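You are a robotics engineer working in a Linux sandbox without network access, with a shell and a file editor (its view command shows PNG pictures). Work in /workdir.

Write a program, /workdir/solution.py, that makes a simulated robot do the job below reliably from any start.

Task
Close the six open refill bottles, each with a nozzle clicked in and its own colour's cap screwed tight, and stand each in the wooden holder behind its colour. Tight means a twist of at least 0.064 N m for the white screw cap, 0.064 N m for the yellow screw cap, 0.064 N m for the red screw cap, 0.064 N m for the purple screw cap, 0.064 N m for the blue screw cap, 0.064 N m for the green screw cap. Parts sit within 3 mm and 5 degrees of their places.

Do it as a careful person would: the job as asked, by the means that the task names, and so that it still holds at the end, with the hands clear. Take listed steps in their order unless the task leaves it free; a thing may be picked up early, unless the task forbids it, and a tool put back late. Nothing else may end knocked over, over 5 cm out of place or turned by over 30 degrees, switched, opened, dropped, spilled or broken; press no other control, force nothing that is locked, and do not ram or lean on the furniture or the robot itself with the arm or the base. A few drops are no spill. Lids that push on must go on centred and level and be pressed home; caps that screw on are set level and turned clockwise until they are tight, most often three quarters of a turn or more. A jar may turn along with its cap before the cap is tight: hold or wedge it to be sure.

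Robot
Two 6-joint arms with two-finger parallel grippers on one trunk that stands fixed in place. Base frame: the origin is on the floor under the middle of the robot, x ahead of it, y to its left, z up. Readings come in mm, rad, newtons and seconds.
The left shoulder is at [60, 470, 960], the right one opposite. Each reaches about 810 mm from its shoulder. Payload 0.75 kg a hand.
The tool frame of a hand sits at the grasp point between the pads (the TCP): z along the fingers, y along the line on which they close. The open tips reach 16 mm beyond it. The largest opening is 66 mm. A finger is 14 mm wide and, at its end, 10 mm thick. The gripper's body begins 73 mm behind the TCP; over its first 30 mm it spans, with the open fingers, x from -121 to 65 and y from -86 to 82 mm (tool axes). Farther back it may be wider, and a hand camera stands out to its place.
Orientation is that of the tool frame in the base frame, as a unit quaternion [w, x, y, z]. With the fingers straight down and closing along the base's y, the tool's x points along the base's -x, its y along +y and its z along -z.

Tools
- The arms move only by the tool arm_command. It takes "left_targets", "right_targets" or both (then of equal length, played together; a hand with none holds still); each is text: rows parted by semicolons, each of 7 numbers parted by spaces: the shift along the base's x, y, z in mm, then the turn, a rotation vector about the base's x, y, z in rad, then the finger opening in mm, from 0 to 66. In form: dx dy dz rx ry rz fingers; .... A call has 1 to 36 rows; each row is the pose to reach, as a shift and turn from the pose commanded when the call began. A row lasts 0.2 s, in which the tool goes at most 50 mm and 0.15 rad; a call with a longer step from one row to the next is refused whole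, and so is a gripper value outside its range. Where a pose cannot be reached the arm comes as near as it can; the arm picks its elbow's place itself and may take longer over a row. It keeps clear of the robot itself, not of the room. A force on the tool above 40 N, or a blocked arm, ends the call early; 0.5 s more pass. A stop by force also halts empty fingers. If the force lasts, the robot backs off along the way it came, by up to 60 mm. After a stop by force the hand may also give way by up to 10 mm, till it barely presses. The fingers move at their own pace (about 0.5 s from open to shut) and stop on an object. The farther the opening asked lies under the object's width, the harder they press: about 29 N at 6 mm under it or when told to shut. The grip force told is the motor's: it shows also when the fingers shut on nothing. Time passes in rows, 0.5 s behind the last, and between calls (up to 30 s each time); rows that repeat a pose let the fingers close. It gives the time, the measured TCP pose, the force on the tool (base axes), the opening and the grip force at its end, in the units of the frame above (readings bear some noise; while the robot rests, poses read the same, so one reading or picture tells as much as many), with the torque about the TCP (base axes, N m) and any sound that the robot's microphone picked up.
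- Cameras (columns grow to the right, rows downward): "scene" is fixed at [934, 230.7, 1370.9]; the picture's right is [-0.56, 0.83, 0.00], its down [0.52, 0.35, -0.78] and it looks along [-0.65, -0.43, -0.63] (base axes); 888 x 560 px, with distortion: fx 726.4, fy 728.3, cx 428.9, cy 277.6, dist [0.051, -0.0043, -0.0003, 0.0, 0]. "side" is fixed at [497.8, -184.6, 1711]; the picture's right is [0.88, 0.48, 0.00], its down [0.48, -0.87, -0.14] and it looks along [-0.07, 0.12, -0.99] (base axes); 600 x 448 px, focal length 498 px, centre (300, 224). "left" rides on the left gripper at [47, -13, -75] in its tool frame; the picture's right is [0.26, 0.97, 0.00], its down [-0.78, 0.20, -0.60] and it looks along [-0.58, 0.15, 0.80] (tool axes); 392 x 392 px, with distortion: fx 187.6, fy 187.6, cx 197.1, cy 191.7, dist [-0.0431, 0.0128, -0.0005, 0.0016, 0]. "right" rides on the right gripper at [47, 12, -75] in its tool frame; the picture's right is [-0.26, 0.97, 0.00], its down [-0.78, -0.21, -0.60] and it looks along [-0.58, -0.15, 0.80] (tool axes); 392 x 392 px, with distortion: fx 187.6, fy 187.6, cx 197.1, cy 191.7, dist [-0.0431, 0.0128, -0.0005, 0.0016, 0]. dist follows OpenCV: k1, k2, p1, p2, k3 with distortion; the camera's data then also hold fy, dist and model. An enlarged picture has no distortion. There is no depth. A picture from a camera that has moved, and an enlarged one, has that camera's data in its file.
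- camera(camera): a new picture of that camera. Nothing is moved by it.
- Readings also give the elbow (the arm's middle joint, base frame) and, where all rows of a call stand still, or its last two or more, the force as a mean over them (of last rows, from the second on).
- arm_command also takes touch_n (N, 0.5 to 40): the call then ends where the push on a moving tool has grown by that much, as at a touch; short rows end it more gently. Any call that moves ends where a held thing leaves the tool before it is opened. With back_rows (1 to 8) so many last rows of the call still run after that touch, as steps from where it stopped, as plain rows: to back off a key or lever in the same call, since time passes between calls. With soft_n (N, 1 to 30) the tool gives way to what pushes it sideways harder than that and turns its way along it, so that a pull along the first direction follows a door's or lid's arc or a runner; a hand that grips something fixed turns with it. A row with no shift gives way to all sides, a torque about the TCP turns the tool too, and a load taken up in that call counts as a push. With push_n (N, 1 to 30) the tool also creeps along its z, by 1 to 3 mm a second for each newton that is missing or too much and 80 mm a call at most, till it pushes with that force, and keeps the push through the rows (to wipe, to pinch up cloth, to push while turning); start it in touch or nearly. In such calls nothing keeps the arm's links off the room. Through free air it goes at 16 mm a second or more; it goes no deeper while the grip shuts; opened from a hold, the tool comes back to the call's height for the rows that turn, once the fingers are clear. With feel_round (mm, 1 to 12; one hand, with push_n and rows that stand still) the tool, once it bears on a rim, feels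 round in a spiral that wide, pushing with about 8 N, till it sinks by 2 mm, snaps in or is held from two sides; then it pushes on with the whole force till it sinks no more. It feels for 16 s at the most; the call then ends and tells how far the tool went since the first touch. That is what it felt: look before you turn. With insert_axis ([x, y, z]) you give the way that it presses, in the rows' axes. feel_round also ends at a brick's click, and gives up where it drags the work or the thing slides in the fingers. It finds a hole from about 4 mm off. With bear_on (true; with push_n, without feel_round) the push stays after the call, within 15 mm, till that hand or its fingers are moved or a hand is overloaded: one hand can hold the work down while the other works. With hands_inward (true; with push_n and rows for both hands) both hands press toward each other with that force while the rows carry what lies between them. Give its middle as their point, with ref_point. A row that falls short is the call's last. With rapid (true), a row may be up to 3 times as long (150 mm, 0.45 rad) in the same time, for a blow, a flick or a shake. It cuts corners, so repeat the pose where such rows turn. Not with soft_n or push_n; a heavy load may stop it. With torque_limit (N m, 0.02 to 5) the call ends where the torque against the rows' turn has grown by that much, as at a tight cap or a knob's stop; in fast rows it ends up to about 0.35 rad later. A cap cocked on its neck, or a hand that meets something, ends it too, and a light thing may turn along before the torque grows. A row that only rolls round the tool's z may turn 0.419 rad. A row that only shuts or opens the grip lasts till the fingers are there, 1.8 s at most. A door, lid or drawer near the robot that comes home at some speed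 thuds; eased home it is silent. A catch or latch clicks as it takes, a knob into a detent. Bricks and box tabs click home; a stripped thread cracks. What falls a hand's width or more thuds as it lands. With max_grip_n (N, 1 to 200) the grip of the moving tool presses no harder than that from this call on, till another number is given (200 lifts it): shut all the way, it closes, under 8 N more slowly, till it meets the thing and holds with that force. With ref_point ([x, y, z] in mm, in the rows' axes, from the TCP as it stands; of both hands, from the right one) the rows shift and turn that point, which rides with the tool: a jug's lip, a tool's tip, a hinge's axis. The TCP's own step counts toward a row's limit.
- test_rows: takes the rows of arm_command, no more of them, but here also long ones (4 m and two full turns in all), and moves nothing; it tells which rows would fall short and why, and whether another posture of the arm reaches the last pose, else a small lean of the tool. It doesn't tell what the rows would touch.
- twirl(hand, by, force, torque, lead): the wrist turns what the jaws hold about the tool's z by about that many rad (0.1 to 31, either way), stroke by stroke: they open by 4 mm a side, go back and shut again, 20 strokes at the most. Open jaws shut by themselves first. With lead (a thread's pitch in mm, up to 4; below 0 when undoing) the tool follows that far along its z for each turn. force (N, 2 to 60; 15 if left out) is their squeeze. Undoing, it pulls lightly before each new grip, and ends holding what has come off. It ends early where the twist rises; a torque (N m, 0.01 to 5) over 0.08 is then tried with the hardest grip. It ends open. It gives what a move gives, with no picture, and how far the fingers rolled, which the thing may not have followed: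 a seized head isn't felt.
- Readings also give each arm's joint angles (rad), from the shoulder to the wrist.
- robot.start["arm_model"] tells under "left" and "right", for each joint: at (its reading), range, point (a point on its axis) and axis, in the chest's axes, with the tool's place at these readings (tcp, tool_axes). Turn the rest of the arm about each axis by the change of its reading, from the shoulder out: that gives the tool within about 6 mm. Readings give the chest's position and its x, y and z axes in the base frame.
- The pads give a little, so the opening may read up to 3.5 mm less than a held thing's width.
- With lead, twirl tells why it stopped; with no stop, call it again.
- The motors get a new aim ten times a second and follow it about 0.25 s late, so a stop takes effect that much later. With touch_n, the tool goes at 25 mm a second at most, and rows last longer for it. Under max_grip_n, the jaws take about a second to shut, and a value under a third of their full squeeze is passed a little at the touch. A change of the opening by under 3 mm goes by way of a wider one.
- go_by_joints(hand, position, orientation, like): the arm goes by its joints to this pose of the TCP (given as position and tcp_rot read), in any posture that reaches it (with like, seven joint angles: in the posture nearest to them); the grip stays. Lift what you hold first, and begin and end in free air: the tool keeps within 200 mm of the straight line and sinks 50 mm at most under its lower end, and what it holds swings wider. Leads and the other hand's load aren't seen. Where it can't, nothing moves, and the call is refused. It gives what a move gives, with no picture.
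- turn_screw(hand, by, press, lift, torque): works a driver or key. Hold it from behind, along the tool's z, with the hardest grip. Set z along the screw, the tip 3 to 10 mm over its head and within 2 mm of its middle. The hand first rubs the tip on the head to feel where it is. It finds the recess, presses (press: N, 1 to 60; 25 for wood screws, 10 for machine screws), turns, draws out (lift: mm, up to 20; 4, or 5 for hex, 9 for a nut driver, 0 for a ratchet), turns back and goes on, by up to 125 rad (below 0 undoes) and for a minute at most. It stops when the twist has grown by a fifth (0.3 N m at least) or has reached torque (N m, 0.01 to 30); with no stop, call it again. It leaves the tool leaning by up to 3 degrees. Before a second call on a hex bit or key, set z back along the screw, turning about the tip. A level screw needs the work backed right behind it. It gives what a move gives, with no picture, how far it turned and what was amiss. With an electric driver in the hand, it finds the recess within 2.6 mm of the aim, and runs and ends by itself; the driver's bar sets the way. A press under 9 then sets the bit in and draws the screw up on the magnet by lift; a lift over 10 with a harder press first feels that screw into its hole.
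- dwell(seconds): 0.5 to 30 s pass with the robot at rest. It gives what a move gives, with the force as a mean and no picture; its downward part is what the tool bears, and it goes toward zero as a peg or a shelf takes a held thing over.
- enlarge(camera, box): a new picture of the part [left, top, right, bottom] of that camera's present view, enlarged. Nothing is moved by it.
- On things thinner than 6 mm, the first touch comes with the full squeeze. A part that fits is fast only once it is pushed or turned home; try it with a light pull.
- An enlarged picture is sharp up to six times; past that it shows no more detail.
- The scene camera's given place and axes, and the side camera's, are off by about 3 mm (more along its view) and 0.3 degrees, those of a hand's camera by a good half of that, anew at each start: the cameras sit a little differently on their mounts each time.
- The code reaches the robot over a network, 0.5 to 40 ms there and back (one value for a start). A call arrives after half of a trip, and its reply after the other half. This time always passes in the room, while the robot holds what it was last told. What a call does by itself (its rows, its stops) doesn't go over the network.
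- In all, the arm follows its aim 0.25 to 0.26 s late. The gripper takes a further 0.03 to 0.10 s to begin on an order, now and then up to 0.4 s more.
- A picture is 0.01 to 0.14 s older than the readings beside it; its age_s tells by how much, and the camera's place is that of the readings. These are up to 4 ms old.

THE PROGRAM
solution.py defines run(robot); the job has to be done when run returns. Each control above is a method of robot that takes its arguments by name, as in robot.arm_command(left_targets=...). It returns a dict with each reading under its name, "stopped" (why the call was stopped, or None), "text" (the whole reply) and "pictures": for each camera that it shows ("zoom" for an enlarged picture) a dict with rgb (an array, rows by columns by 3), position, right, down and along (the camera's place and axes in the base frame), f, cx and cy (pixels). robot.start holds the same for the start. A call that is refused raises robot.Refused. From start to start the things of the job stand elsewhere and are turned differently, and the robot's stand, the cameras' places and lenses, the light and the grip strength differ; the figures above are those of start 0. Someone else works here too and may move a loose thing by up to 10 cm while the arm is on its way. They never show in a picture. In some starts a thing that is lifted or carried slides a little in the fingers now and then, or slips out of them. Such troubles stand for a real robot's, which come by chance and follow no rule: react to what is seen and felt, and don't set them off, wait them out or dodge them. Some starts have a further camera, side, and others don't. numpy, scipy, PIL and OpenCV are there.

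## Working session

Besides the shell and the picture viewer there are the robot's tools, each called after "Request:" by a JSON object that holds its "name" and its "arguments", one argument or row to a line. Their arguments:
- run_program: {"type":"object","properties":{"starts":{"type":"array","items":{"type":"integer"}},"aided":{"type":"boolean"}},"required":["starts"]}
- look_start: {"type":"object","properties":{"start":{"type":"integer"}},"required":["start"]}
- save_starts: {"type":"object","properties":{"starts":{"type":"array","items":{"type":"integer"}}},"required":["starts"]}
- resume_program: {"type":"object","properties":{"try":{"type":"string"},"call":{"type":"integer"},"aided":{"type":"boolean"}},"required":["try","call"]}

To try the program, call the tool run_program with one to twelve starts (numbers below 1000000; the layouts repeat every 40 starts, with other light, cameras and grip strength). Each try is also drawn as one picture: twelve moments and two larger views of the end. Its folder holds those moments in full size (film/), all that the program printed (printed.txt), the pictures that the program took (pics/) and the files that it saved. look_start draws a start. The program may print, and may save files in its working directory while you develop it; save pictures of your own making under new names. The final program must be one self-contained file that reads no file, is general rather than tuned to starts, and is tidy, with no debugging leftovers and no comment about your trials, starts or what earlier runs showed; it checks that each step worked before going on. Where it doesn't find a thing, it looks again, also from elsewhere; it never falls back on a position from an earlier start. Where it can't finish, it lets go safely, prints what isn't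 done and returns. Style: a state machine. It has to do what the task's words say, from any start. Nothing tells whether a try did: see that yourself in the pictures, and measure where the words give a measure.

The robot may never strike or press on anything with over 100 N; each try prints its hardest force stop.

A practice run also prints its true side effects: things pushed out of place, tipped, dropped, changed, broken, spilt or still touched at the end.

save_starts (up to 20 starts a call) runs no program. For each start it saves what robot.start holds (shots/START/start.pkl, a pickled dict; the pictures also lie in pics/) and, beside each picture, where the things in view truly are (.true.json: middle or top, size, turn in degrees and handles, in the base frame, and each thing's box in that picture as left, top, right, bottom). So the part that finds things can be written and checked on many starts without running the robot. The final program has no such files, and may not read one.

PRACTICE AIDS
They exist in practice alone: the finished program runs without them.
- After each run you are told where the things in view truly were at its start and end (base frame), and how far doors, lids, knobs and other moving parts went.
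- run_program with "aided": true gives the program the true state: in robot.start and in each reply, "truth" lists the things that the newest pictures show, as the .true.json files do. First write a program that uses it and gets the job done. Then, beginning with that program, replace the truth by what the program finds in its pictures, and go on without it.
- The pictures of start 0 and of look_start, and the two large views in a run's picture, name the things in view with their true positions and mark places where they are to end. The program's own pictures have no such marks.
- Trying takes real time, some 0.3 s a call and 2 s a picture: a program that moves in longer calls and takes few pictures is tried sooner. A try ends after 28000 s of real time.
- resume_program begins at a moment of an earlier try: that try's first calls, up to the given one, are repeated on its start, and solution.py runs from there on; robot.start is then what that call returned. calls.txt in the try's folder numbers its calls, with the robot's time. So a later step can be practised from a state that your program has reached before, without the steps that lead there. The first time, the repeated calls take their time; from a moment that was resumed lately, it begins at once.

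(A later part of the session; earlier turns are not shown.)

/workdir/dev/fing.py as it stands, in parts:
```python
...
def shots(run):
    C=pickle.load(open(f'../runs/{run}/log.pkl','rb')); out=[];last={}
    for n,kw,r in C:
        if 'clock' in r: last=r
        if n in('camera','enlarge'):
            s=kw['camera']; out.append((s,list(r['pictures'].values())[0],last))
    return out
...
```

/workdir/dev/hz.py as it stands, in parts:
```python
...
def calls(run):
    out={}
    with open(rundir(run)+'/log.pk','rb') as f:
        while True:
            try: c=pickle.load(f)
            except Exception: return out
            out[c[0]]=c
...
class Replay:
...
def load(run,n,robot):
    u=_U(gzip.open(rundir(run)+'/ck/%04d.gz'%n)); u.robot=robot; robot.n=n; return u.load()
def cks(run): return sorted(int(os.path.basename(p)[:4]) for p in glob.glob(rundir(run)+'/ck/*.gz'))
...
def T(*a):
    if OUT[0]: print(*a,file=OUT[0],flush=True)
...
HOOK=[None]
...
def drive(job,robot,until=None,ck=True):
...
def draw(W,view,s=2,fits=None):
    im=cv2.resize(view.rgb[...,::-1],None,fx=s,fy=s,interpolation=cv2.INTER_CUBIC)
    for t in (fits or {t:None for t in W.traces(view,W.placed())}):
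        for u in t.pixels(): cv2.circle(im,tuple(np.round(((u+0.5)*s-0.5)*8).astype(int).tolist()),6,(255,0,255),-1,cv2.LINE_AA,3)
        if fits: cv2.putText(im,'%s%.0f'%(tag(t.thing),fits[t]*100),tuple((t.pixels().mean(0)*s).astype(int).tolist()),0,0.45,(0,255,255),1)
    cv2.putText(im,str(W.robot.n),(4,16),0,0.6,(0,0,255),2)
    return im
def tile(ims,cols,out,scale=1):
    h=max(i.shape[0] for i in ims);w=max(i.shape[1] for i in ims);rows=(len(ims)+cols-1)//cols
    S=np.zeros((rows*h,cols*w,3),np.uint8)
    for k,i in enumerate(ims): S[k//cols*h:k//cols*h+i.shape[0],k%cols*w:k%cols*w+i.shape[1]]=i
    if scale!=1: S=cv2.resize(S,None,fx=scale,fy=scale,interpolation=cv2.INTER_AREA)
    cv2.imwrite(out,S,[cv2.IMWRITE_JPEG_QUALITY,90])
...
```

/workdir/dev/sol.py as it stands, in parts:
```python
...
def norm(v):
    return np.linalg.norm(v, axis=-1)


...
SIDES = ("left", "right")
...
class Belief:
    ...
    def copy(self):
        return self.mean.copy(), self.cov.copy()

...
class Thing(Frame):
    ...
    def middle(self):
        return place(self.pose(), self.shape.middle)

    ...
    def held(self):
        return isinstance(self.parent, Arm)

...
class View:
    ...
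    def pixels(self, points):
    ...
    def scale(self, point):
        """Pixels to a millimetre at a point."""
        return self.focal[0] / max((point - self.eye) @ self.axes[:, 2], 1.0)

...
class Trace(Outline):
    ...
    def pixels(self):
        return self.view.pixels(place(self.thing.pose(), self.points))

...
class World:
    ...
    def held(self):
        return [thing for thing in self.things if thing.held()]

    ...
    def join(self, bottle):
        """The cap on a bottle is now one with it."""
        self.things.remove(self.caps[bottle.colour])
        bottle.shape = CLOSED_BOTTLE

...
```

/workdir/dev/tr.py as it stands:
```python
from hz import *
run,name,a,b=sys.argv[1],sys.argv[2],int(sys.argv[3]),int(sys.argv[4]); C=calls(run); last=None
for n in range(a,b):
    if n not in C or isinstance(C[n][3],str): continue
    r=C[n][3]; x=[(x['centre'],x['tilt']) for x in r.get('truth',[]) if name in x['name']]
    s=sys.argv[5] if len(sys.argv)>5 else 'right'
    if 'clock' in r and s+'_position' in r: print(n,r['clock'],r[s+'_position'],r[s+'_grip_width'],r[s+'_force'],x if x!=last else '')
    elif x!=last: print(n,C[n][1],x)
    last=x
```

```bash
cd /workdir; grep -n "^== " runs/031_start45/trace.txt | sed -n 14,19p; awk '/^== [0-9]* take .*white/,/^== 252 /' runs/031_start45/trace.txt | cut -c1-200 | head -80; cd dev;  python3 tr.py 031_45 'white refill' 190 224 | cut -c1-260
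```

```text
182:== 150 deliver ('blue', 'nozzle') t=243 real=686 cpu=97
210:== 177 plan_nozzle ('white', 'nozzle') t=272 real=757 cpu=103
211:== 177 take ('white', 'nozzle') t=272 real=763 cpu=104
228:== 191 deliver ('white', 'nozzle') t=292 real=801 cpu=109
290:== 251 recover ('white', 'nozzle') t=371 real=1052 cpu=144
291:== 252 search ('white', 'nozzle') t=384 real=1056 cpu=144
== 177 take ('white', 'nozzle') t=272 real=763 cpu=104
  take nozzle right at [ 530. -253.  755.] tilt 0 q [0.41 0.79 1.3  0.04 1.07 2.72] cost 3.3
    pic 181 right f188 rB77~ bB77 wB78 yC70~ gC67 pC55 N65 N71
    pic 182 scene f2125 H82~ rB66~ gB71~ bB86 wB81 yC75 pC27~ N66 N67
    pic 182 scene f2125 H82~ rB66~ gB71~ bB86 wB81 yC75 pC24~ N66 N67
    pic 184 right f705 N0
    pic 185 right f477 N90 N61~
    pic 186 scene f4558 N79 N69
   peer N:[-1.5 0.5 -0.5]t0/0
   settle 187 [ 0.2  -0.48  0.29] [ 0.12  0.14 -0.16] fz 2.1
    pic 188 right f581 N0
    pic 189 right f391 pC51~ N94 N15~
    pic 189 right f391 pC49~ N92 N0
    pic 190 scene f4558 N92 N71
   peer N:[-1.5 0.4 -0.5]t0/0
   settle 190 [ 0.34 -0.6   0.35] [ 0.11  0.16 -0.17] fz 2.1
   grip 191 0 w 10.8 33.1
== 191 deliver ('white', 'nozzle') t=292 real=801 cpu=109
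  put nozzle to white bottle [ 462. -129.  812.]
    pic 193 right f414 pC82 N63~ N71
    pic 193 right f414 pC77 N62~ N71
    pic 196 right f188 H66~ rB83 yB76~ gB82 bB84 pB75 wB76 rC82 bC75 pC81~ wC90 N64~ N78
    pic 196 right f188 H66~ rB83 yB76~ gB83 bB82 pB75 wB77 rC82 bC75 pC81~ wC90 N79~ N78
    pic 197 scene f2062 H88~ rB71 yB93~ gB74 bB82 pB69 wB84 gC76 bC78 pC63 wC64 N11~ N70
    pic 197 scene f2062 H88~ rB71 yB93~ gB74 bB81 pB69 wB84 gC76 bC78 pC63 wC64 N86~ N70
   settle 199 [0.61 0.52 0.97] [ 0.24 -0.31  0.04] fz -0.8
    pic 200 right f422 gB55 bB81~ wB80 bC79 N55~
    pic 200 right f422 gB64 bB77~ wB67~ bC79~ N26
    pic 201 scene f4114 gB91 bB92~ wB81 gC63 bC58~ N44~ N63~
    pic 201 scene f4114 gB91 bB92~ wB81 gC63 bC58~ N63~ N63~
    pic 202 side f3676 H95~ gB64 wB88~
   peer N:[-0.1 0.6 -1.3]t9/1 wB:[-0.9 0.4 -0.0]t0/0 local [ 1.93 -0.04 24.16] [ 9.17 -0.1 ]
   settle 203 [ 0.57 -0.28  0.52] [-0.06 -0.12 -0.03] fz 0.9
    pic 204 right f409 gB42 bB76~ wB80~ bC81~ N48~
    pic 204 right f409 gB63 wB64~ bC81~ N28
    pic 205 scene f4141 gB92 bB91~ wB75 gC56 bC60~ N23~ N69~
    pic 205 scene f4141 gB92 bB91~ wB75 gC56 bC60~ N69~ N69~
   peer N:[-0.9 0.2 -4.3]t9/1 wB:[-0.9 0.4 -0.0]t0/0 local [ 2.91 -0.04 22.71] [10.16 -0.08]
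   settle 206 [ 0.84  0.17 -0.42] [-0.02  0.11 -0.01] fz -0.2
   sink 207 6.9 False [1.47 0.61 8.31] f [-1.2 -0.3  6.2]
   settle 211 [-0.15  0.02  1.37] [-0.19  0.17 -0.25] fz -1.5
   sink 212 6.9 False [3.39 2.5  7.43] f [-0.8 -1.3  6.6]
   settle 214 [-0.31 -0.39 -1.01] [-0.05  0.02  0.26] fz -1.9
   sink 215 6.9 False [1.06 0.53 7.61] f [-1.4 -1.5  5.3]
   settle 217 [-0.51  0.34  0.05] [ 0.16  0.02 -0.04] fz 0.4
   sink 218 6.9 False [2.35 1.84 7.57] f [ 0.1 -1.   5. ]
    pic 220 right f397 gB47 bB72~ wB33 bC67~ N51~
    pic 220 right f397 gB60 bB68~ wB31 bC69~ N46~
    pic 221 scene f4141 gB89 bB88~ wB32 yC67~ gC57 bC61~ N62~ N97~
    pic 221 scene f4141 gB89 bB88~ wB57 yC63~ gC57 bC61~ N63~ N97~
    pic 222 right f312 H10~ gB23 bB75~ wB44 bC12~ wC67~ N69~ N60~
    pic 222 right f312 H8~ gB67 bB82~ wB46 bC70~ wC67~ N72~ N64~
    pic 223 scene f3246 rB69~ gB49 bB89~ wB30 yC77~ gC62 bC23 N27~ N80
    pic 223 scene f3246 rB69~ gB47 bB87~ wB31 yC79~ gC62 bC63 N79~ N80
    pic 223 scene f3246 rB69~ gB48 bB87~ wB30 yC79~ gC62 bC62 N79~ N80
    pic 224 side f3676 H98~ gB63 wB19~
    pic 224 side f3676 H98~ gB63 wB18
   peer N:[0.6 1.7 -0.8]t10/0 wB:[1.8 1.6 4.0]t3/0 local [ 2.3  -0.02 23.08] [9.64 0.06]
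   settle 229 [ 0.64 -0.62  1.11] [-0.03  0.08 -0.14] fz -1.6
   sink 230 6.9 False [1.4  2.77 8.26] f [-2.6 -1.6  7.7]
   settle 233 [-0.06 -0.55 -0.47] [-0.14  0.02 -0.03] fz -2.3
   sink 234 6.9 False [1.83 0.88 8.27] f [-2.6 -1.4  6.3]
   settle 241 [ 0.33 -0.68 -0.82] [-0.13  0.12  0.24] fz -2.0
   sink 242 6.9 False [2.68 2.24 8.27] f [-0.6 -0.9  4. ]
   settle 244 [-0.15  0.55  0.61] [0.05 0.05 0.04] fz -1.8
   sink 245 6.9 False [2.03 1.73 8.07] f [-1.7 -1.4  6.4]
    pic 247 right f401 gB55 wB11 bC72~ N57~
    pic 247 right f401 gB71 wB13 bC70~ N54
    pic 248 scene f4114 gB79 bB87~ wB19 gC61 bC59~ N80~ N68~
    pic 248 scene f4114 gB79 bB88~ wB21 gC61 bC57~ N80~ N68~
    pic 249 right f312 H12~ gB15 wB10 bC10~ wC80~ N64~ N26~
    pic 249 right f312 H12~ gB77 wB8 bC82~ wC72~ N48~ N37~
    pic 249 right f312 H11~ gB78 wB11 bC81~ wC81~ N72~ N14~
    pic 250 scene f3246 rB67~ gB20 bB88~ wB21 yC61~ gC61 bC17 N39~ N74
    pic 250 scene f3246 rB67~ gB80 bB88~ wB21 yC67~ gC61 bC68 N90~ N74
    pic 250 scene f3246 rB67~ gB80 bB88~ wB21 yC67~ gC61 bC68 N90~ N74
    pic 251 side f3676 H98~ gB64 wB2~
    pic 251 side f3676 H98~ gB64 wB2~
PRINT Trouble: the white bottle does not show where it should be.
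== 251 recover ('white', 'nozzle') t=371 real=1052 cpu=144
190 enlarge [([461.0, -129.0, 785.0], 0)]
191 292.1 [527.6, -257.9, 782.0] 10.8 [0.7, 0.3, 7.6] 
192 293.7 [526.4, -259.0, 890.1] 10.8 [-0.1, 0.2, -1.8] 
194 303.0 [470.8, -157.8, 890.6] 10.8 [-2.7, -1.8, -0.4] 
195 305.6 [456.4, -131.0, 889.9] 10.8 [-3.2, -3.1, -0.6] 
198 310.8 [458.8, -131.1, 856.1] 10.8 [3.7, 4.0, -1.5] 
199 311.6 [458.0, -132.0, 853.9] 10.8 [3.3, 2.1, -0.8] 
203 315.9 [457.3, -133.1, 846.9] 10.8 [0.6, -0.3, 0.9] 
206 320.0 [456.2, -133.3, 845.0] 10.8 [3.9, 2.4, -0.2] 
207 321.7 [456.6, -133.1, 843.1] 10.8 [-1.2, -0.3, 6.2] [([464.0, -128.0, 785.0], 1)]
208 323.2 [454.3, -133.6, 843.0] 10.8 [1.1, 0.8, -1.4] [([463.0, -128.0, 785.0], 1)]
209 323.9 [453.7, -134.0, 843.5] 10.8 [1.1, 0.3, -1.8] [([462.0, -129.0, 785.0], 1)]
210 324.7 [454.0, -133.8, 845.4] 10.8 [0.4, -0.3, -1.9] [([462.0, -129.0, 787.0], 1)]
211 325.4 [455.1, -133.3, 846.8] 10.8 [0.5, 1.5, -1.5] [([464.0, -128.0, 789.0], 1)]
212 327.4 [458.4, -131.3, 842.1] 10.8 [-0.8, -1.3, 6.6] [([467.0, -126.0, 785.0], 1)]
213 328.9 [456.6, -132.9, 842.6] 10.8 [0.0, -0.1, -2.5] [([466.0, -127.0, 786.0], 3)]
214 329.6 [454.9, -133.9, 844.4] 10.8 [0.4, 0.9, -1.9] [([464.0, -128.0, 787.0], 2)]
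215 331.6 [456.2, -133.0, 842.4] 10.8 [-1.4, -1.5, 5.3] [([465.0, -127.0, 785.0], 2)]
216 333.2 [454.3, -134.1, 845.0] 10.8 [2.0, 3.1, -2.3] [([463.0, -129.0, 788.0], 3)]
217 333.9 [454.8, -132.9, 845.4] 10.8 [-2.3, -2.3, 0.4] [([464.0, -127.0, 788.0], 3)]
218 335.1 [457.4, -131.7, 842.3] 10.8 [0.1, -1.0, 5.0] [([467.0, -126.0, 785.0], 2)]
219 336.6 [454.7, -133.5, 842.6] 10.8 [0.2, 0.5, -1.4] [([464.0, -128.0, 786.0], 3)]
221 enlarge [([464.0, -127.0, 786.0], 3)]
222 enlarge [([464.0, -127.0, 787.0], 3)]
223 enlarge [([465.0, -127.0, 788.0], 3)]
```

```bash
cd /workdir/dev; python3 - <<'E'
from hz import *
for run,a,b,c in (('031_45',186,216,(461,-129)),):
    C=calls(run); last=None
    for n in range(a,b):
        r=C[n][3]
        x=[(x['centre'],x['tilt'],x['yaw']) for x in r.get('truth',[]) if 'nozzle' in x['name'] and (x['centre'][2]>772 and abs(x['centre'][2]-827)>1 or abs(x['centre'][0]-530)<4)]
        print(n,C[n][1],r.get('right_position'),x)
E
cd /workdir; grep -h "sink [0-9]* 6.9" runs/031_start*/trace.txt | awk '{print $4,$0}' | sed 's/\[/ /g; s/\]/ /g' | awk '{print $1,$8}' | sort -k2 -n | awk '{printf "%s:%s ", substr($1,1,1),$2}'
```

```text
186 enlarge None [([529.0, -253.0, 770.0], 0, -98.0)]
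187 arm_command [527.1, -257.3, 783.4] [([529.0, -253.0, 770.0], 0, -98.0)]
188 enlarge None [([529.0, -253.0, 770.0], 0, -98.0)]
189 enlarge None [([529.0, -253.0, 770.0], 0, -98.0)]
190 enlarge None [([529.0, -253.0, 770.0], 0, -98.0)]
191 arm_command [527.6, -257.9, 782.0] [([530.0, -253.0, 770.0], 0, -98.0)]
192 arm_command [526.4, -259.0, 890.1] [([529.0, -255.0, 878.0], 0, -99.0)]
193 enlarge None [([529.0, -255.0, 879.0], 0, -99.0)]
194 arm_command [470.8, -157.8, 890.6] [([473.0, -159.0, 879.0], 0, 155.0)]
195 arm_command [456.4, -131.0, 889.9] [([460.0, -128.0, 878.0], 0, -134.0)]
196 camera None [([460.0, -128.0, 878.0], 0, -134.0)]
197 enlarge None [([461.0, -128.0, 878.0], 0, -134.0)]
198 arm_command [458.8, -131.1, 856.1] [([464.0, -127.0, 846.0], 8, -134.0)]
199 arm_command [458.0, -132.0, 853.9] [([463.0, -128.0, 843.0], 9, -134.0)]
200 enlarge None [([463.0, -128.0, 843.0], 9, -134.0)]
201 enlarge None [([463.0, -128.0, 843.0], 9, -134.0)]
202 enlarge None [([463.0, -128.0, 844.0], 9, -134.0)]
203 arm_command [457.3, -133.1, 846.9] [([463.0, -129.0, 836.0], 9, -134.0)]
204 enlarge None [([463.0, -129.0, 836.0], 9, -134.0)]
205 enlarge None [([463.0, -129.0, 835.0], 9, -134.0)]
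206 arm_command [456.2, -133.3, 845.0] [([462.0, -129.0, 834.0], 10, -134.0)]
207 arm_command [456.6, -133.1, 843.1] [([462.0, -128.0, 833.0], 10, -134.0)]
208 arm_command [454.3, -133.6, 843.0] [([460.0, -129.0, 833.0], 10, -134.0)]
209 arm_command [453.7, -134.0, 843.5] [([459.0, -130.0, 833.0], 10, -134.0)]
210 arm_command [454.0, -133.8, 845.4] [([459.0, -129.0, 835.0], 9, -134.0)]
211 arm_command [455.1, -133.3, 846.8] [([460.0, -129.0, 836.0], 10, -134.0)]
212 arm_command [458.4, -131.3, 842.1] [([464.0, -127.0, 832.0], 11, -134.0)]
213 arm_command [456.6, -132.9, 842.6] [([462.0, -128.0, 832.0], 10, -134.0)]
214 arm_command [454.9, -133.9, 844.4] [([461.0, -129.0, 834.0], 10, -134.0)]
215 arm_command [456.2, -133.0, 842.4] [([462.0, -128.0, 832.0], 10, -134.0)]
T:3.07 T:4.14 T:4.25 T:4.49 T:4.5 T:4.64 T:4.64 T:4.7 T:4.73 T:4.78 T:4.89 T:4.99 T:5. T:5.09 T:5.17 T:5.19 T:5.24 T:5.35 T:5.41 T:5.43 T:5.48 T:5.48 T:5.53 T:5.53 T:5.53 T:5.58 T:5.62 T:5.62 T:5.66 T:5.66 T:5.7 T:5.74 T:5.78 T:5.78 T:5.78 T:5.79 T:5.81 T:5.85 T:5.9 T:5.9 T:5.9 T:5.94 T:5.96 T:5.99 T:6. T:6.06 T:6.09 T:6.11 T:6.14 T:6.16 T:6.26 T:6.44 T:6.59 T:6.67 T:6.75 T:6.78 T:6.88 T:6.91 T:6.91 T:6.91 T:6.91 F:6.95 F:6.99 F:7.02 F:7.03 F:7.13 F:7.13 F:7.16 F:7.2 F:7.22 F:7.35 F:7.43 F:7.57 F:7.61 F:7.65 F:7.76 F:7.77 F:7.77 F:8.07 F:8.26 F:8.27 F:8.27 F:8.31 
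```

```bash
cd /workdir/dev; python3 hz.py 031_45 193 196 197 200 201 205
```

```text
(no output)
```

View /workdir/view/a.jpg

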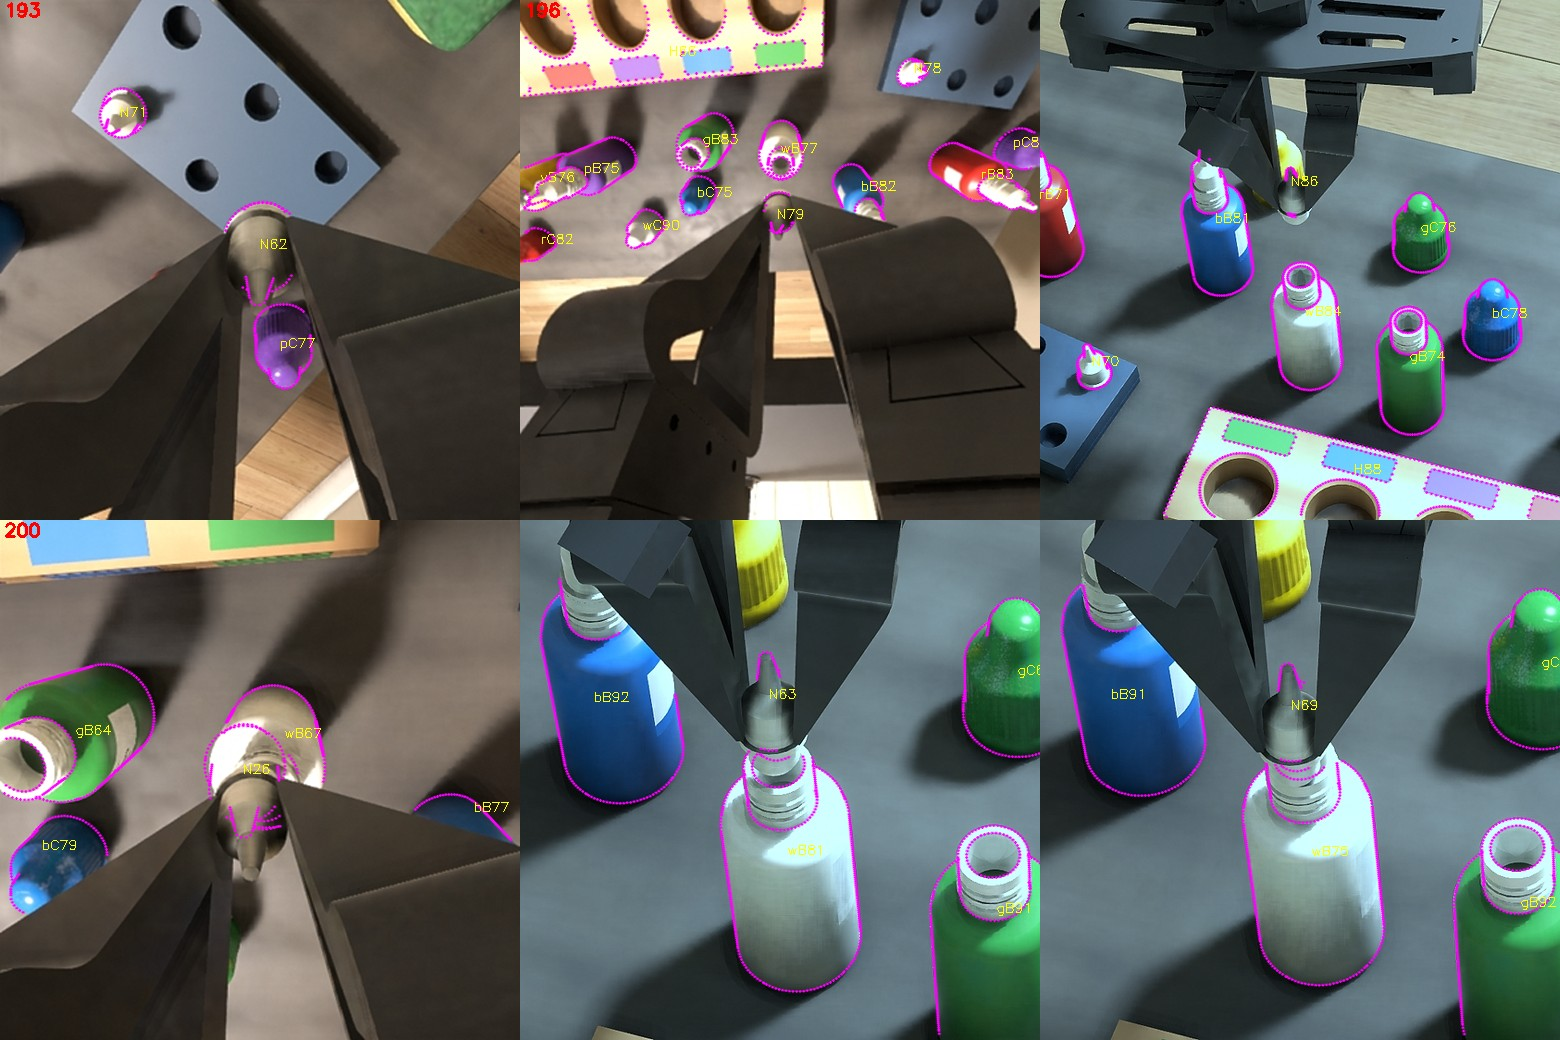

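```bash
cd /workdir/dev; cat slides.py; cat moves.py
```

```text
from hz import *
# true height of the held thing under the tool, at the grasp and at each later stop; prints holds whose height changed
for run in sys.argv[1:]:
    C=calls(run); cur={}; holds=[]
    for n,c in sorted(C.items()):
        r=c[3]
        if isinstance(r,str) or 'clock' not in r or 'truth' not in r or 'left_position' not in r: continue
        for side in SIDES:
            p=np.array(r[side+'_position'])
            if r[side+'_grasp_force']<10: cur.pop(side,None); continue
            if side not in cur:
                near=[x for x in r['truth'] if 'holder' not in x['name'] and norm((np.array(x['centre'])-p)[:2])<25]
                if not near: continue
                x=min(near,key=lambda x:norm(np.array(x['centre'])-p)); cur[side]=dict(name=x['name'],n=n,v=[],at=np.array(x['centre'])-p); holds.append(cur[side])
            h=cur[side]; near=[x for x in r['truth'] if x['name']==h['name']]
            if near:
                x=min(near,key=lambda x:norm(np.array(x['centre'])-p-h['at']))
                if norm(np.array(x['centre'])-p)<150: h['v'].append((n,round(x['centre'][2]-p[2]),round(p[2]),x['tilt']))
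    for h in holds:
        if len(h['v'])>1 and h['v'][1][2]-h['v'][0][2]>10 and min(v[1] for v in h['v'][1:4])<h['v'][0][1]-3.5: print(run,h['name'],h['v'][:5])
    print(run,'lifts',sum(len(h['v'])>1 and h['v'][1][2]-h['v'][0][2]>10 for h in holds))
from hz import *
# things that moved while no shut hand was on them
for d in sorted(glob.glob('/workdir/runs/%s_*'%sys.argv[1])):
    run=sys.argv[1]+'_'+d.split('start')[1]; C=calls(run); last={}; hands=[]; ev=[]; clock=0
    for n,c in sorted(C.items()):
        r=c[3]
        if isinstance(r,str) or 'truth' not in r: continue
        if 'left_position' in r: hands=[(np.array(r[s+'_position']),r[s+'_grasp_force']) for s in SIDES]; clock=r['clock']
        for x in r['truth']:
            k=x['name']; p=np.array(x['centre'])
            if 'nozzle' in k or not hands: continue
            if k in last and norm(p-last[k][0])>7 and n-last[k][1]<30:
                near=min(hands,key=lambda h:norm(h[0]-last[k][0]))
                if not any(f>8 and min(norm(h-p),norm(h-last[k][0]))<85 for h,f in hands+last[k][2]): ev.append((k,n,round(clock),last[k][0].astype(int).tolist(),p.astype(int).tolist(),x['tilt'],(near[0]-last[k][0]).astype(int).tolist()))
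            last[k]=(p,n,hands)
    print(run)
    for e in ev[:12]: print('   ',*e)
```

```bash
cd /workdir/dev; cat > swings.py <<'E'
from hz import *
# in-hand changes: true tilt and centre against what a rigid hold would give
def tool(r,s):
    w,*v=r[s+'_tcp_rot']; return np.array(r[s+'_position']),Rotation.from_quat([*v,w]).as_matrix()
for d in sorted(glob.glob('/workdir/runs/%s_*'%sys.argv[1])):
    run=sys.argv[1]+'_'+d.split('start')[1]; C=calls(run); cur={}; holds=[]
    for n,c in sorted(C.items()):
        r=c[3]
        if isinstance(r,str) or 'clock' not in r or 'truth' not in r or 'left_position' not in r: continue
        for side in SIDES:
            p,A=tool(r,side)
            if r[side+'_grasp_force']<10: cur.pop(side,None); continue
            if side not in cur:
                near=[x for x in r['truth'] if 'holder' not in x['name'] and norm((np.array(x['centre'])-p))<50]
                if not near: continue
                x=min(near,key=lambda x:norm((np.array(x['centre'])-p)*[1,1,.2]))
                if x['tilt']>20: continue
                cur[side]=dict(name=x['name'],n=n,v=[],at=A.T@(np.array(x['centre'])-p),ax=A.T@Z); holds.append(cur[side])
            h=cur[side]; near=[x for x in r['truth'] if x['name']==h['name']]
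            if near:
                x=min(near,key=lambda x:norm(np.array(x['centre'])-p-A@h['at']))
                e=A.T@(np.array(x['centre'])-p)-h['at']
                if norm(e)<40: h['v'].append((n,e.round().astype(int).tolist(),x['tilt'],int(np.degrees(np.arccos(min(1,(A@h['ax'])[2])))),round(r[side+'_force'][2])))
    k=0
    for h in holds:
        v=[a for a in h['v']]
        if len(v)>2 and max(abs(a[4]) for a in v[1:3])<10:
            k+=1
            if max(abs(a[2]-a[3]) for a in v[1:6])>3 or max(abs(a[1][2]) for a in v[1:6])>3: print(run,h['name'],v[1:6])
    print(run,'lifts',k)
E
python3 swings.py 031 | cut -c1-250
```

```text
031_42 white screw cap [(299, [0, -1, 0], 0, 0, -1), (300, [0, -1, -1], 0, 0, 8), (301, [-2, 1, 0], 0, 2, 12), (302, [-2, 4, 0], 0, 3, 10), (303, [-1, 6, 0], 0, 5, 14)]
031_42 white screw cap [(358, [0, 0, -1], 1, 0, -1), (360, [1, -8, -6], 0, 8, -1), (363, [1, -7, -6], 0, 8, 2), (364, [1, -7, -6], 0, 8, -2), (367, [2, -7, -6], 0, 8, 0)]
031_42 yellow screw cap [(423, [0, 1, 0], 1, 0, 3), (424, [0, 1, 0], 1, 0, 6), (425, [-3, 2, 0], 0, 1, 12), (426, [-3, 4, 1], 0, 4, 14), (427, [-2, 7, 0], 0, 5, 13)]
031_42 red screw cap [(542, [0, 2, 0], 0, 0, -2), (544, [1, 2, 3], 1, 1, -1), (547, [2, 1, 3], 1, 0, 1), (550, [2, 1, 4], 1, 0, 1), (551, [2, 1, 3], 1, 0, -2)]
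031_42 red screw cap [(578, [-1, 1, -1], 1, 0, 0), (579, [0, 1, -1], 0, 0, 7), (580, [-1, 2, -1], 0, 1, 8), (581, [-2, 3, 0], 0, 3, 14), (582, [-1, 5, 0], 0, 4, 14)]
031_42 red screw cap [(607, [0, 0, 0], 0, 0, 5), (608, [1, 0, 0], 0, 0, 6), (609, [-1, 1, 1], 0, 1, 11), (610, [-1, 4, 1], 0, 3, 11), (611, [1, 6, 1], 0, 4, 15)]
031_42 purple screw cap [(697, [-2, -2, 0], 0, 0, -2), (699, [1, 4, -2], 2, 7, 0), (702, [1, 3, -2], 1, 6, 2), (703, [1, 3, -3], 1, 6, -1), (706, [1, 3, -2], 1, 6, 1)]
031_42 purple screw cap [(775, [0, 0, -1], 0, 0, 0), (776, [0, 0, -1], 0, 0, 9), (777, [-1, 1, 0], 0, 2, 9), (778, [-1, 3, 0], 0, 4, 12), (779, [-1, 6, -1], 1, 6, 14)]
031_42 dropper nozzle [(865, [2, 0, -23], 1, 0, 1), (868, [3, 0, -33], 1, 0, 1), (869, [3, 0, -36], 1, 0, 9), (870, [3, -1, -36], 1, 0, 8), (871, [2, 0, -36], 1, 0, -1)]
031_42 dropper nozzle [(890, [0, 1, 0], 1, 0, 0), (891, [0, 0, -1], 1, 0, 7), (892, [-1, 3, 0], 1, 1, 11), (893, [-2, 5, 0], 1, 3, 11), (894, [-1, 7, -1], 1, 5, 14)]
031_42 dropper nozzle [(1018, [-3, -3, -1], 1, 0, -2), (1021, [-2, -4, -27], 1, 0, 1), (1024, [-1, -4, -32], 3, 1, 9), (1025, [-2, -4, -28], 1, 0, -1), (1026, [-3, -4, -27], 1, 0, 0)]
031_42 lifts 26
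031_44 dropper nozzle [(40, [-2, -2, 0], 0, 0, -2), (42, [-1, -4, 6], 1, 2, -1), (45, [0, -4, 6], 0, 2, 1), (46, [0, -4, 5], 0, 2, -1), (49, [0, -4, 6], 0, 2, -1)]
031_44 dropper nozzle [(187, [0, 1, -1], 0, 0, -2), (189, [4, 3, 6], 1, 9, -1), (190, [5, 3, 6], 1, 8, -2), (193, [5, 2, 5], 0, 8, 1), (196, [4, 2, 5], 0, 7, 1)]
031_44 purple screw cap [(251, [-4, -3, -1], 0, 1, -1), (253, [-1, -7, 6], 0, 3, 0), (256, [-1, -6, 5], 0, 3, 0), (257, [-1, -6, 5], 0, 3, 0), (260, [-1, -6, 6], 0, 3, 1)]
031_44 red screw cap [(490, [0, -1, 0], 0, 0, 2), (491, [0, -1, 0], 0, 0, 8), (492, [-1, -1, -1], 0, 2, 13), (493, [-4, 0, 0], 0, 4, 9), (494, [-4, 2, 0], 1, 6, 15)]
031_44 dropper nozzle [(547, [0, 0, 0], 0, 0, 4), (548, [1, 0, 1], 0, 0, 6), (549, [-1, 0, 0], 0, 2, 10), (550, [-3, 1, 0], 1, 5, 14), (551, [-3, 1, 0], 1, 5, 19)]
031_44 dropper nozzle [(611, [-3, -1, -2], 1, 0, -1), (614, [-6, 1, -22], 1, 0, 2), (615, [-7, 1, -27], 1, 0, 0), (616, [-5, 2, -26], 1, 0, -2), (619, [-3, 4, -27], 1, 0, 8)]
031_44 dropper nozzle [(733, [-2, -2, -1], 2, 0, -3), (735, [-2, -5, 7], 2, 4, -2), (738, [-2, -3, 8], 2, 4, 0), (739, [-1, -3, 7], 2, 4, -3), (742, [-2, -3, 7], 2, 5, 1)]
031_44 yellow screw cap [(762, [-3, -1, -1], 1, 0, -2), (764, [-2, -3, 13], 1, 5, -1), (767, [-2, -3, 13], 2, 5, 0), (771, [-2, -2, 13], 0, 6, 2), (772, [-2, -1, 13], 1, 5, 0)]
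031_44 dropper nozzle [(996, [-5, 1, -26], 0, 1, 1), (999, [-6, 1, -27], 0, 0, -1), (1000, [-6, 1, -26], 0, 0, 0), (1001, [-3, 1, -26], 0, 0, 0), (1002, [-6, 1, -27], 0, 0, -1)]
031_44 dropper nozzle [(1130, [-2, 1, 0], 1, 0, -2), (1132, [-1, 1, -1], 0, 0, -2), (1133, [5, -2, 3], 0, 9, 0), (1136, [6, -3, 3], 1, 8, 1), (1137, [5, -2, 2], 0, 9, 0)]
031_44 white screw cap [(1169, [-1, -1, 1], 0, 0, -2), (1171, [3, 3, -9], 1, 7, 0), (1174, [3, 4, -9], 0, 7, 2), (1177, [3, 3, -9], 1, 7, 1), (1180, [3, 4, -8], 0, 7, 0)]
031_44 white screw cap [(1210, [0, 0, 0], 0, 0, 2), (1211, [0, 0, 0], 1, 0, 6), (1212, [-2, 0, -1], 1, 2, 11), (1213, [-3, 2, 0], 1, 4, 14), (1214, [-4, 3, 0], 1, 6, 12)]
031_44 lifts 22
031_45 lifts 4
031_46 dropper nozzle [(305, [-7, -1, -22], 4, 1, 1), (308, [-10, -1, -25], 4, 0, 0), (309, [-9, 0, -24], 4, 0, -2), (310, [-7, 1, -27], 1, 1, 8), (311, [-7, 1, -23], 1, 0, -2)]
031_46 purple screw cap [(522, [1, 0, 0], 1, 0, 0), (523, [0, 1, -1], 0, 0, 9), (524, [-1, 1, 0], 0, 1, 10), (525, [-1, 1, 0], 0, 3, 12), (526, [-1, 2, -1], 0, 4, 14)]
031_46 purple screw cap [(580, [-1, 1, 0], 0, 0, -2), (582, [2, 2, 5], 1, 5, -1), (585, [1, 1, 5], 0, 6, 1), (586, [1, 2, 5], 0, 6, -1), (589, [1, 1, 4], 0, 6, 0)]
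031_46 dropper nozzle [(627, [0, -2, -23], 1, 0, 1), (628, [-1, -3, -26], 1, 0, -2), (631, [-2, -3, -24], 1, 0, -1), (632, [-2, -5, -27], 1, 1, 11), (633, [-2, -5, -25], 1, 0, -1)]
031_46 red screw cap [(821, [-1, 4, -1], 1, 0, -2), (823, [1, 2, 0], 0, 4, -1), (826, [1, 2, 0], 1, 5, 0), (829, [2, 2, 1], 1, 4, 1), (832, [1, 1, 0], 1, 4, 1)]
031_46 dropper nozzle [(960, [2, 0, 0], 0, 0, -2), (962, [0, 0, 0], 1, 4, -1), (965, [0, 0, 1], 1, 3, 1), (966, [0, 0, 0], 0, 4, 0), (968, [0, -1, 1], 1, 4, -1)]
031_46 yellow screw cap [(993, [0, 4, 0], 0, 0, -2), (995, [-4, 1, -7], 1, 6, -1), (998, [-4, 0, -8], 1, 5, 0), (1001, [-4, 0, -8], 1, 5, 0), (1004, [-4, 0, -7], 1, 4, 10)]
031_46 white screw cap [(1168, [2, 0, -1], 0, 0, -1), (1170, [1, -3, 1], 1, 3, -1), (1173, [1, -2, 1], 1, 4, 2), (1176, [0, -2, 1], 1, 4, 0), (1179, [0, -2, 1], 0, 4, 1)]
031_46 lifts 24
031_47 dropper nozzle [(102, [0, -1, 0], 3, 0, -2), (104, [2, -6, -1], 1, 4, 1), (107, [3, -6, -1], 1, 4, 2), (108, [2, -6, 0], 0, 4, 0), (111, [2, -6, 0], 1, 5, -1)]
031_47 dropper nozzle [(144, [0, -1, -1], 0, 0, -2), (146, [-7, 4, -2], 1, 5, 0), (149, [-6, 3, -2], 0, 4, 1), (152, [-7, 2, -2], 0, 4, 1), (155, [-7, 3, -1], 0, 3, 6)]
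031_47 dropper nozzle [(403, [-1, 0, 0], 2, 0, 0), (405, [-1, 0, 4], 1, 0, -1), (406, [-1, 3, 3], 1, 3, -1), (409, [-3, 4, 4], 1, 3, 1), (412, [-3, 4, 5], 1, 3, 1)]
031_47 dropper nozzle [(828, [2, -1, 2], 1, 0, -1), (831, [-3, 1, -23], 1, 0, 2), (832, [-4, 0, -26], 1, 1, 0), (833, [-2, -1, -22], 1, 0, -2), (836, [-1, 0, -23], 1, 0, 0)]
031_47 dropper nozzle [(938, [0, 1, 0], 1, 0, -2), (940, [-2, -1, -4], 1, 0, -2), (943, [0, 0, 1], 1, 0, 1), (946, [0, -1, 1], 1, 1, -1), (949, [0, -1, 0], 1, 0, -1)]
031_47 white screw cap [(965, [1, -1, 0], 0, 0, -1), (967, [-6, 5, 0], 1, 4, -1), (970, [-6, 6, 1], 1, 4, 0), (973, [-5, 5, 0], 0, 4, 1), (976, [-6, 5, 0], 0, 4, 0)]
031_47 dropper nozzle [(1290, [-2, 0, -2], 0, 0, -1), (1293, [-8, -2, -29], 0, 0, 1), (1294, [-8, -1, -29], 0, 0, -2), (1297, [-6, -1, -26], 0, 0, -1), (1298, [-4, -1, -31], 1, 0, 10)]
031_47 lifts 18
031_56 dropper nozzle [(600, [-8, -1, 29], 3, 0, -2), (602, [-7, 3, 26], 3, 1, -1), (603, [-8, 2, 27], 3, 1, -1), (607, [-9, 2, 27], 3, 1, 0), (608, [-9, 2, 27], 3, 1, -1)]
031_56 lifts 19
031_57 dropper nozzle [(205, [2, 2, 0], 1, 0, -1), (207, [0, 4, 0], 1, 5, 0), (210, [0, 5, 1], 1, 5, 2), (213, [0, 5, 0], 1, 5, 2), (216, [0, 4, 0], 1, 5, 0)]
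031_57 dropper nozzle [(283, [-1, 2, 0], 0, 0, -1), (285, [-1, 1, 0], 0, 0, -2), (286, [-5, 5, 0], 1, 6, 0), (289, [-4, 5, 0], 1, 5, 1), (292, [-4, 6, 1], 0, 5, 1)]
031_57 white screw cap [(396, [1, -1, 0], 0, 0, 3), (397, [1, -1, 0], 0, 0, 8), (398, [-2, 0, -1], 0, 1, 9), (399, [-4, 2, 0], 0, 3, 12), (400, [-5, 5, 0], 0, 4, 12)]
031_57 lifts 8
031_58 lifts 2
031_61 dropper nozzle [(79, [0, 1, -1], 3, 0, -1), (81, [3, -1, 6], 2, 2, 0), (83, [3, -3, 5], 2, 2, 1), (84, [4, -3, 5], 1, 2, -2), (86, [3, -3, 5], 1, 2, 1)]
031_61 yellow screw cap [(786, [1, 1, 0], 0, 0, -1), (788, [5, 2, -3], 1, 2, -1), (791, [5, 2, -4], 0, 1, 1), (792, [5, 2, -3], 0, 1, 0), (795, [5, 2, -3], 1, 2, 1)]
031_61 dropper nozzle [(1064, [1, 2, 0], 0, 0, -2), (1066, [2, 3, -4], 1, 2, -1), (1069, [3, 2, -4], 0, 1, 1), (1070, [2, 2, -4], 0, 1, -2), (1073, [2, 2, -5], 1, 1, 1)]
031_61 dropper nozzle [(1106, [-2, 2, -7], 1, 0, 0), (1109, [2, 2, -28], 1, 0, 1), (1110, [-1, 3, -30], 1, 0, 0), (1113, [-1, 2, -28], 1, 0, 0), (1114, [1, 1, -31], 1, 0, 9)]
031_61 lifts 20
031_65 dropper nozzle [(297, [0, 1, -1], 0, 0, -2), (299, [1, -2, -5], 0, 4, 0), (300, [1, -1, -6], 0, 4, -1), (303, [1, -1, -6], 1, 4, 2), (306, [1, -1, -5], 1, 4, 1)]
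031_65 dropper nozzle [(536, [1, -1, 1], 4, 0, -2), (538, [-1, 3, 3], 5, 1, -1), (541, [0, 4, 3], 4, 1, 0), (542, [-1, 4, 4], 4, 1, -2), (545, [-1, 5, 3], 4, 1, 0)]
031_65 red screw cap [(571, [0, -3, 0], 0, 0, -2), (573, [1, -2, -5], 1, 4, 1), (576, [0, -1, -6], 1, 4, 1), (579, [1, -1, -6], 1, 4, 1), (582, [1, -2, -5], 1, 4, 2)]
031_65 dropper nozzle [(691, [0, 0, 1], 2, 0, -2), (693, [0, 3, 5], 3, 5, -1), (696, [1, 1, 5], 2, 5, 0), (697, [0, 1, 4], 3, 4, -1), (700, [1, 1, 5], 2, 4, 1)]
031_65 white screw cap [(850, [1, 2, -1], 1, 0, -2), (852, [-1, 7, 5], 42, 39, 0), (853, [-4, 5, 9], 2, 5, 0), (855, [-3, 4, 8], 0, 3, 0), (857, [-2, 3, 9], 0, 3, 0)]
031_65 dropper nozzle [(1178, [0, -3, -5], 0, 0, 0), (1181, [0, -3, -28], 0, 0, 1), (1184, [2, 0, -32], 0, 0, 13), (1185, [1, -1, -29], 0, 0, -1), (1186, [1, -2, -29], 0, 0, -1)]
031_65 lifts 19
031_72 dropper nozzle [(159, [-27, 11, 25], 0, 0, 2), (160, [-28, 7, 22], 0, 0, -2), (163, [-28, 7, 21], 0, 0, 1), (164, [-30, 6, 17], 0, 1, 0), (167, [-29, 6, 17], 0, 1, -1)]
031_72 lifts 11
031_76 dropper nozzle [(262, [0, 3, 0], 0, 0, -1), (265, [-1, 5, -22], 1, 1, 1), (266, [-2, 4, -25], 0, 0, 0), (269, [-4, 4, -29], 0, 0, 1), (270, [-5, 6, -36], 1, 0, 4)]
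031_76 dropper nozzle [(315, [0, 0, 0], 0, 0, 0), (316, [0, 0, 1], 0, 0, 9), (317, [-1, -1, 1], 0, 1, 8), (318, [-1, -1, 0], 0, 3, 13), (319, [-2, -2, 0], 0, 4, 15)]
031_76 purple screw cap [(407, [-4, 1, -1], 0, 1, -1), (409, [-4, -4, 4], 2, 4, 0), (412, [-3, -3, 4], 1, 5, -1), (415, [-4, -3, 5], 0, 5, 1), (418, [-4, -3, 4], 1, 5, 0)]
031_76 red screw cap [(796, [0, -2, 0], 0, 0, -2), (798, [2, -1, -4], 1, 6, -1), (801, [3, 0, -4], 0, 6, 1), (804, [3, -1, -4], 1, 6, 1), (807, [2, 0, -4], 1, 5, -1)]
031_76 red screw cap [(826, [0, 0, 0], 0, 0, 4), (827, [0, -1, 0], 0, 0, 9), (828, [0, -1, -1], 0, 1, 10), (829, [-1, -1, 0], 0, 3, 10), (830, [-2, -1, 0], 0, 4, 13)]
031_76 dropper nozzle [(937, [-2, 2, 1], 1, 0, -3), (939, [2, 4, -1], 1, 5, -2), (942, [1, 2, -2], 1, 4, 1), (943, [2, 2, -2], 1, 5, -2), (946, [2, 1, -2], 1, 5, 1)]
031_76 yellow screw cap [(969, [3, -3, 1], 1, 0, -1), (971, [-1, -4, -2], 1, 4, -1), (974, [-1, -3, -2], 0, 4, 1), (975, [-1, -3, -3], 1, 4, -1), (978, [0, -3, -3], 1, 4, 0)]
031_76 dropper nozzle [(1236, [0, 0, -1], 1, 0, 2), (1237, [0, 0, 0], 1, 0, 7), (1238, [0, -2, 0], 1, 2, 12), (1239, [-2, -2, 0], 1, 4, 11), (1240, [-3, -2, -1], 1, 5, 10)]
031_76 lifts 19
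```

```bash
cd /workdir; cat > dev/peers.py <<'E'
import re,glob,sys,numpy as np
for f in sorted(glob.glob('/workdir/runs/%s_*/trace.txt'%sys.argv[1])):
    n=0; out=[]; tot=0; state=''
    for l in open(f):
        m=re.match(r'\s+pic (\d+)',l)
        if m: n=int(m.group(1))
        if l.startswith('=='): state=l.split()[2]; first=True
        if l.startswith('   peer') and state=='deliver' and 'local' in l:
            e=re.findall(r'(\w+):\[([-\d. ]+)\]t(\d+)/(\d+)',l)
            if not e: continue
            tot+=1; d=np.array(e[0][1].split(),float)
            if len(e)>1: d=d-np.array(e[1][1].split(),float)
            if abs(int(e[0][2])-int(e[0][3]))>3 or np.hypot(*d[:2])>2.5 or abs(d[2])>2.5: out.append('%d:%s%s t%s/%s'%(n,e[0][0],d.round().astype(int),e[0][2],e[0][3]))
    print(f.split('/')[-2],tot,len(out),'; '.join(out[:9]))
E
python3 dev/peers.py 031
```

```text
031_start42 46 22 80:yB[3 0 0] t0/0; 83:yB[3 0 0] t0/0; 259:wC[3 1 0] t0/1; 366:wB[2 0 0] t0/0; 369:wB[2 1 0] t0/0; 411:yC[3 0 0] t0/0; 524:yB[ 2  1 -1] t0/0; 531:yB[3 0 0] t0/0; 567:rC[3 1 0] t0/0
031_start44 52 28 159:yB[-1 -2  0] t0/0; 164:yB[ 0 -3  0] t0/0; 277:pC[-1 -3  0] t0/1; 390:pB[-1 -2  0] t0/0; 393:pB[-1 -3 -1] t0/0; 420:rB[ 0 -3  0] t0/0; 473:rC[ 0 -3  0] t0/0; 584:rB[-1 -3  0] t0/0; 588:rB[-1 -2 -1] t0/0
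031_start45 11 3 202:N[ 1  0 -1] t9/1; 205:N[ 0  0 -4] t9/1; 224:N[-1  0 -5] t10/0
031_start46 49 31 50:N[0 0 3] t0/1; 228:yB[-4  2  0] t0/0; 232:yB[-4  2  0] t0/0; 304:bB[-5  2  0] t0/0; 307:bB[-5  2  0] t0/0; 427:bB[-5  2  0] t1/0; 431:bB[-5  2 -1] t0/0; 445:bB[-5  1  0] t0/0; 482:pC[-5  2  0] t0/1
031_start47 52 33 41:rB[ 3 -3  0] t0/0; 45:rB[ 3 -3  0] t0/0; 278:rC[ 3 -2  0] t0/1; 377:rB[ 4 -2  0] t0/0; 382:rB[ 4 -3  0] t1/0; 388:rB[ 4 -2 -1] t0/0; 411:pB[ 3 -3  0] t0/0; 487:pC[ 4 -2  0] t0/1; 619:pB[ 4 -3 -1] t0/0
031_start56 45 21 129:N[0 0 2] t9/0; 132:N[0 0 1] t9/0; 256:bB[3 0 0] t0/0; 259:bB[2 1 0] t0/0; 342:rC[3 0 0] t0/0; 443:rB[3 0 0] t0/0; 446:rB[ 2  0 -3] t1/0; 460:rB[3 1 0] t0/0; 501:yC[ 3  1 -1] t0/1
031_start57 21 0 
031_start58 2 0 
031_start61 45 31 53:N[1 2 4] t1/1; 85:N[-1  5  0] t1/0; 192:N[-2 -2 -3] t5/1; 213:N[ 0  1 -2] t6/0; 486:gB[0 6 0] t0/0; 489:gB[0 6 0] t0/0; 562:wC[0 6 0] t0/1; 688:yB[0 5 1] t0/0; 725:wB[1 6 0] t0/0
031_start65 52 34 98:N[-1 -3  4] t1/0; 101:N[ 0 -3  3] t1/0; 115:N[4 3 7] t2/1; 181:N[-2  5  2] t0/13; 194:N[0 0 0] t8/2; 198:N[ 1  0 -1] t9/0; 234:pB[3 4 0] t0/0; 237:pB[3 4 0] t0/0; 430:yC[4 4 0] t0/1
031_start72 23 10 90:N[1 2 3] t1/0; 162:pB[0 3 0] t0/0; 166:pB[0 3 0] t0/0; 284:rC[0 4 0] t0/1; 390:rB[-1  4  0] t0/0; 393:rB[0 4 0] t0/0; 404:rB[0 3 0] t0/0; 655:yC[0 3 0] t0/0; 859:pB[0 4 0] t0/0
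031_start76 44 25 180:yB[ 4 -6  0] t0/0; 187:yB[ 4 -8  0] t1/0; 264:bB[ 4 -7  0] t0/0; 268:bB[ 4 -7  0] t0/0; 384:bB[ 4 -6  0] t0/0; 387:bB[ 4 -6  0] t0/0; 395:bB[ 4 -6 -1] t0/0; 429:pC[ 4 -6  0] t0/0; 641:gB[ 4 -6  0] t0/0
```

```bash
cd /workdir/dev; grep -h -A1 "put nozzle" ../runs/031_start4[2467]/trace.txt | grep pic | cut -c1-80 | head -30; cat > d8.py <<'E'
from hz import *
import hz
# crops round the held thing: python3 d8.py run:pic ...
ims=[]
for a in sys.argv[1:]:
    run,p=a.split(':'); p=int(p); shots={}
    def hook(W,view,fits):
        if W.robot.n==p and W.held():
            t=W.held()[0]; s=9/view.scale(t.middle()); im=draw(W,view,s,fits); c=((view.pixels(t.middle())+.5)*s).astype(int)
            im=cv2.copyMakeBorder(im,200,200,200,200,0)[c[1]:c[1]+400,c[0]:c[0]+400].copy(); cv2.putText(im,a,(4,16),0,0.5,(0,0,255),1); shots[p]=im
    HOOK[0]=hook; R=Replay(run,p); job=load(run,max(c for c in cks(run) if c<p),R); drive(job,R,ck=False); ims+=list(shots.values())
tile(ims,4,'/workdir/view/a.jpg')
E
```

```text
    pic 36 right f411 H87~ bB52~ N85 N71 N61~ N68
    pic 73 right f411 H75~ pC53~ N84~ N82 N74 N76~ N63
    pic 105 right f416 H74~ N90~ N79 N42
    pic 140 right f416 rB82~ N76 N66~ N67
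    pic 173 right f416 rB62~ wB90~ pC66 N54~ N78
    pic 206 right f416 H72~ N81
    pic 41 right f416 N91 N69 N82 N82
    pic 81 right f414 wB76 N73 N78 N62~ N83~
    pic 114 right f399 rB91~ wB62~ bC80~ N71 N67 N57
    pic 152 right f411 N69
    pic 188 right f411 gB51~ wB79~ N57~ N67
    pic 221 right f408 gB55~ bB84 wB82 N79~
    pic 39 right f411 yC86 N59 N73 N83~ N67 N71
    pic 75 right f418 bB77~ yC82 N71 N62~ N62 N54~
    pic 115 right f416 yC93 N60 N59 N85~
    pic 157 right f406 bB41~ yC84 N71 N82~
    pic 195 right f424 bB35~ yC94 N82 N0~
    pic 222 left f416 rB88 yC89~ N74
    pic 260 right f411 rB56~ bB73~ yC84 pC49~ N81~
    pic 35 right f412 N74 N59 N72~ N76~
    pic 69 right f419 rB83~ bB60~ N86~ N83~ N63
    pic 103 right f429 rB96~ bB85 N68 N55 N68
    pic 145 right f429 rB78~ pC77 N74 N66 N61~
    pic 178 right f414 N76 N69
    pic 216 right f421 N71~
```

```bash
cd /workdir/dev; python3 d8.py 031_42:36 031_42:173 031_44:188 031_46:75 031_46:222 031_47:103 031_45:193 031_45:196 031_58:122 031_65:180 031_56:127 031_61:188
```

```text
(no output)
```

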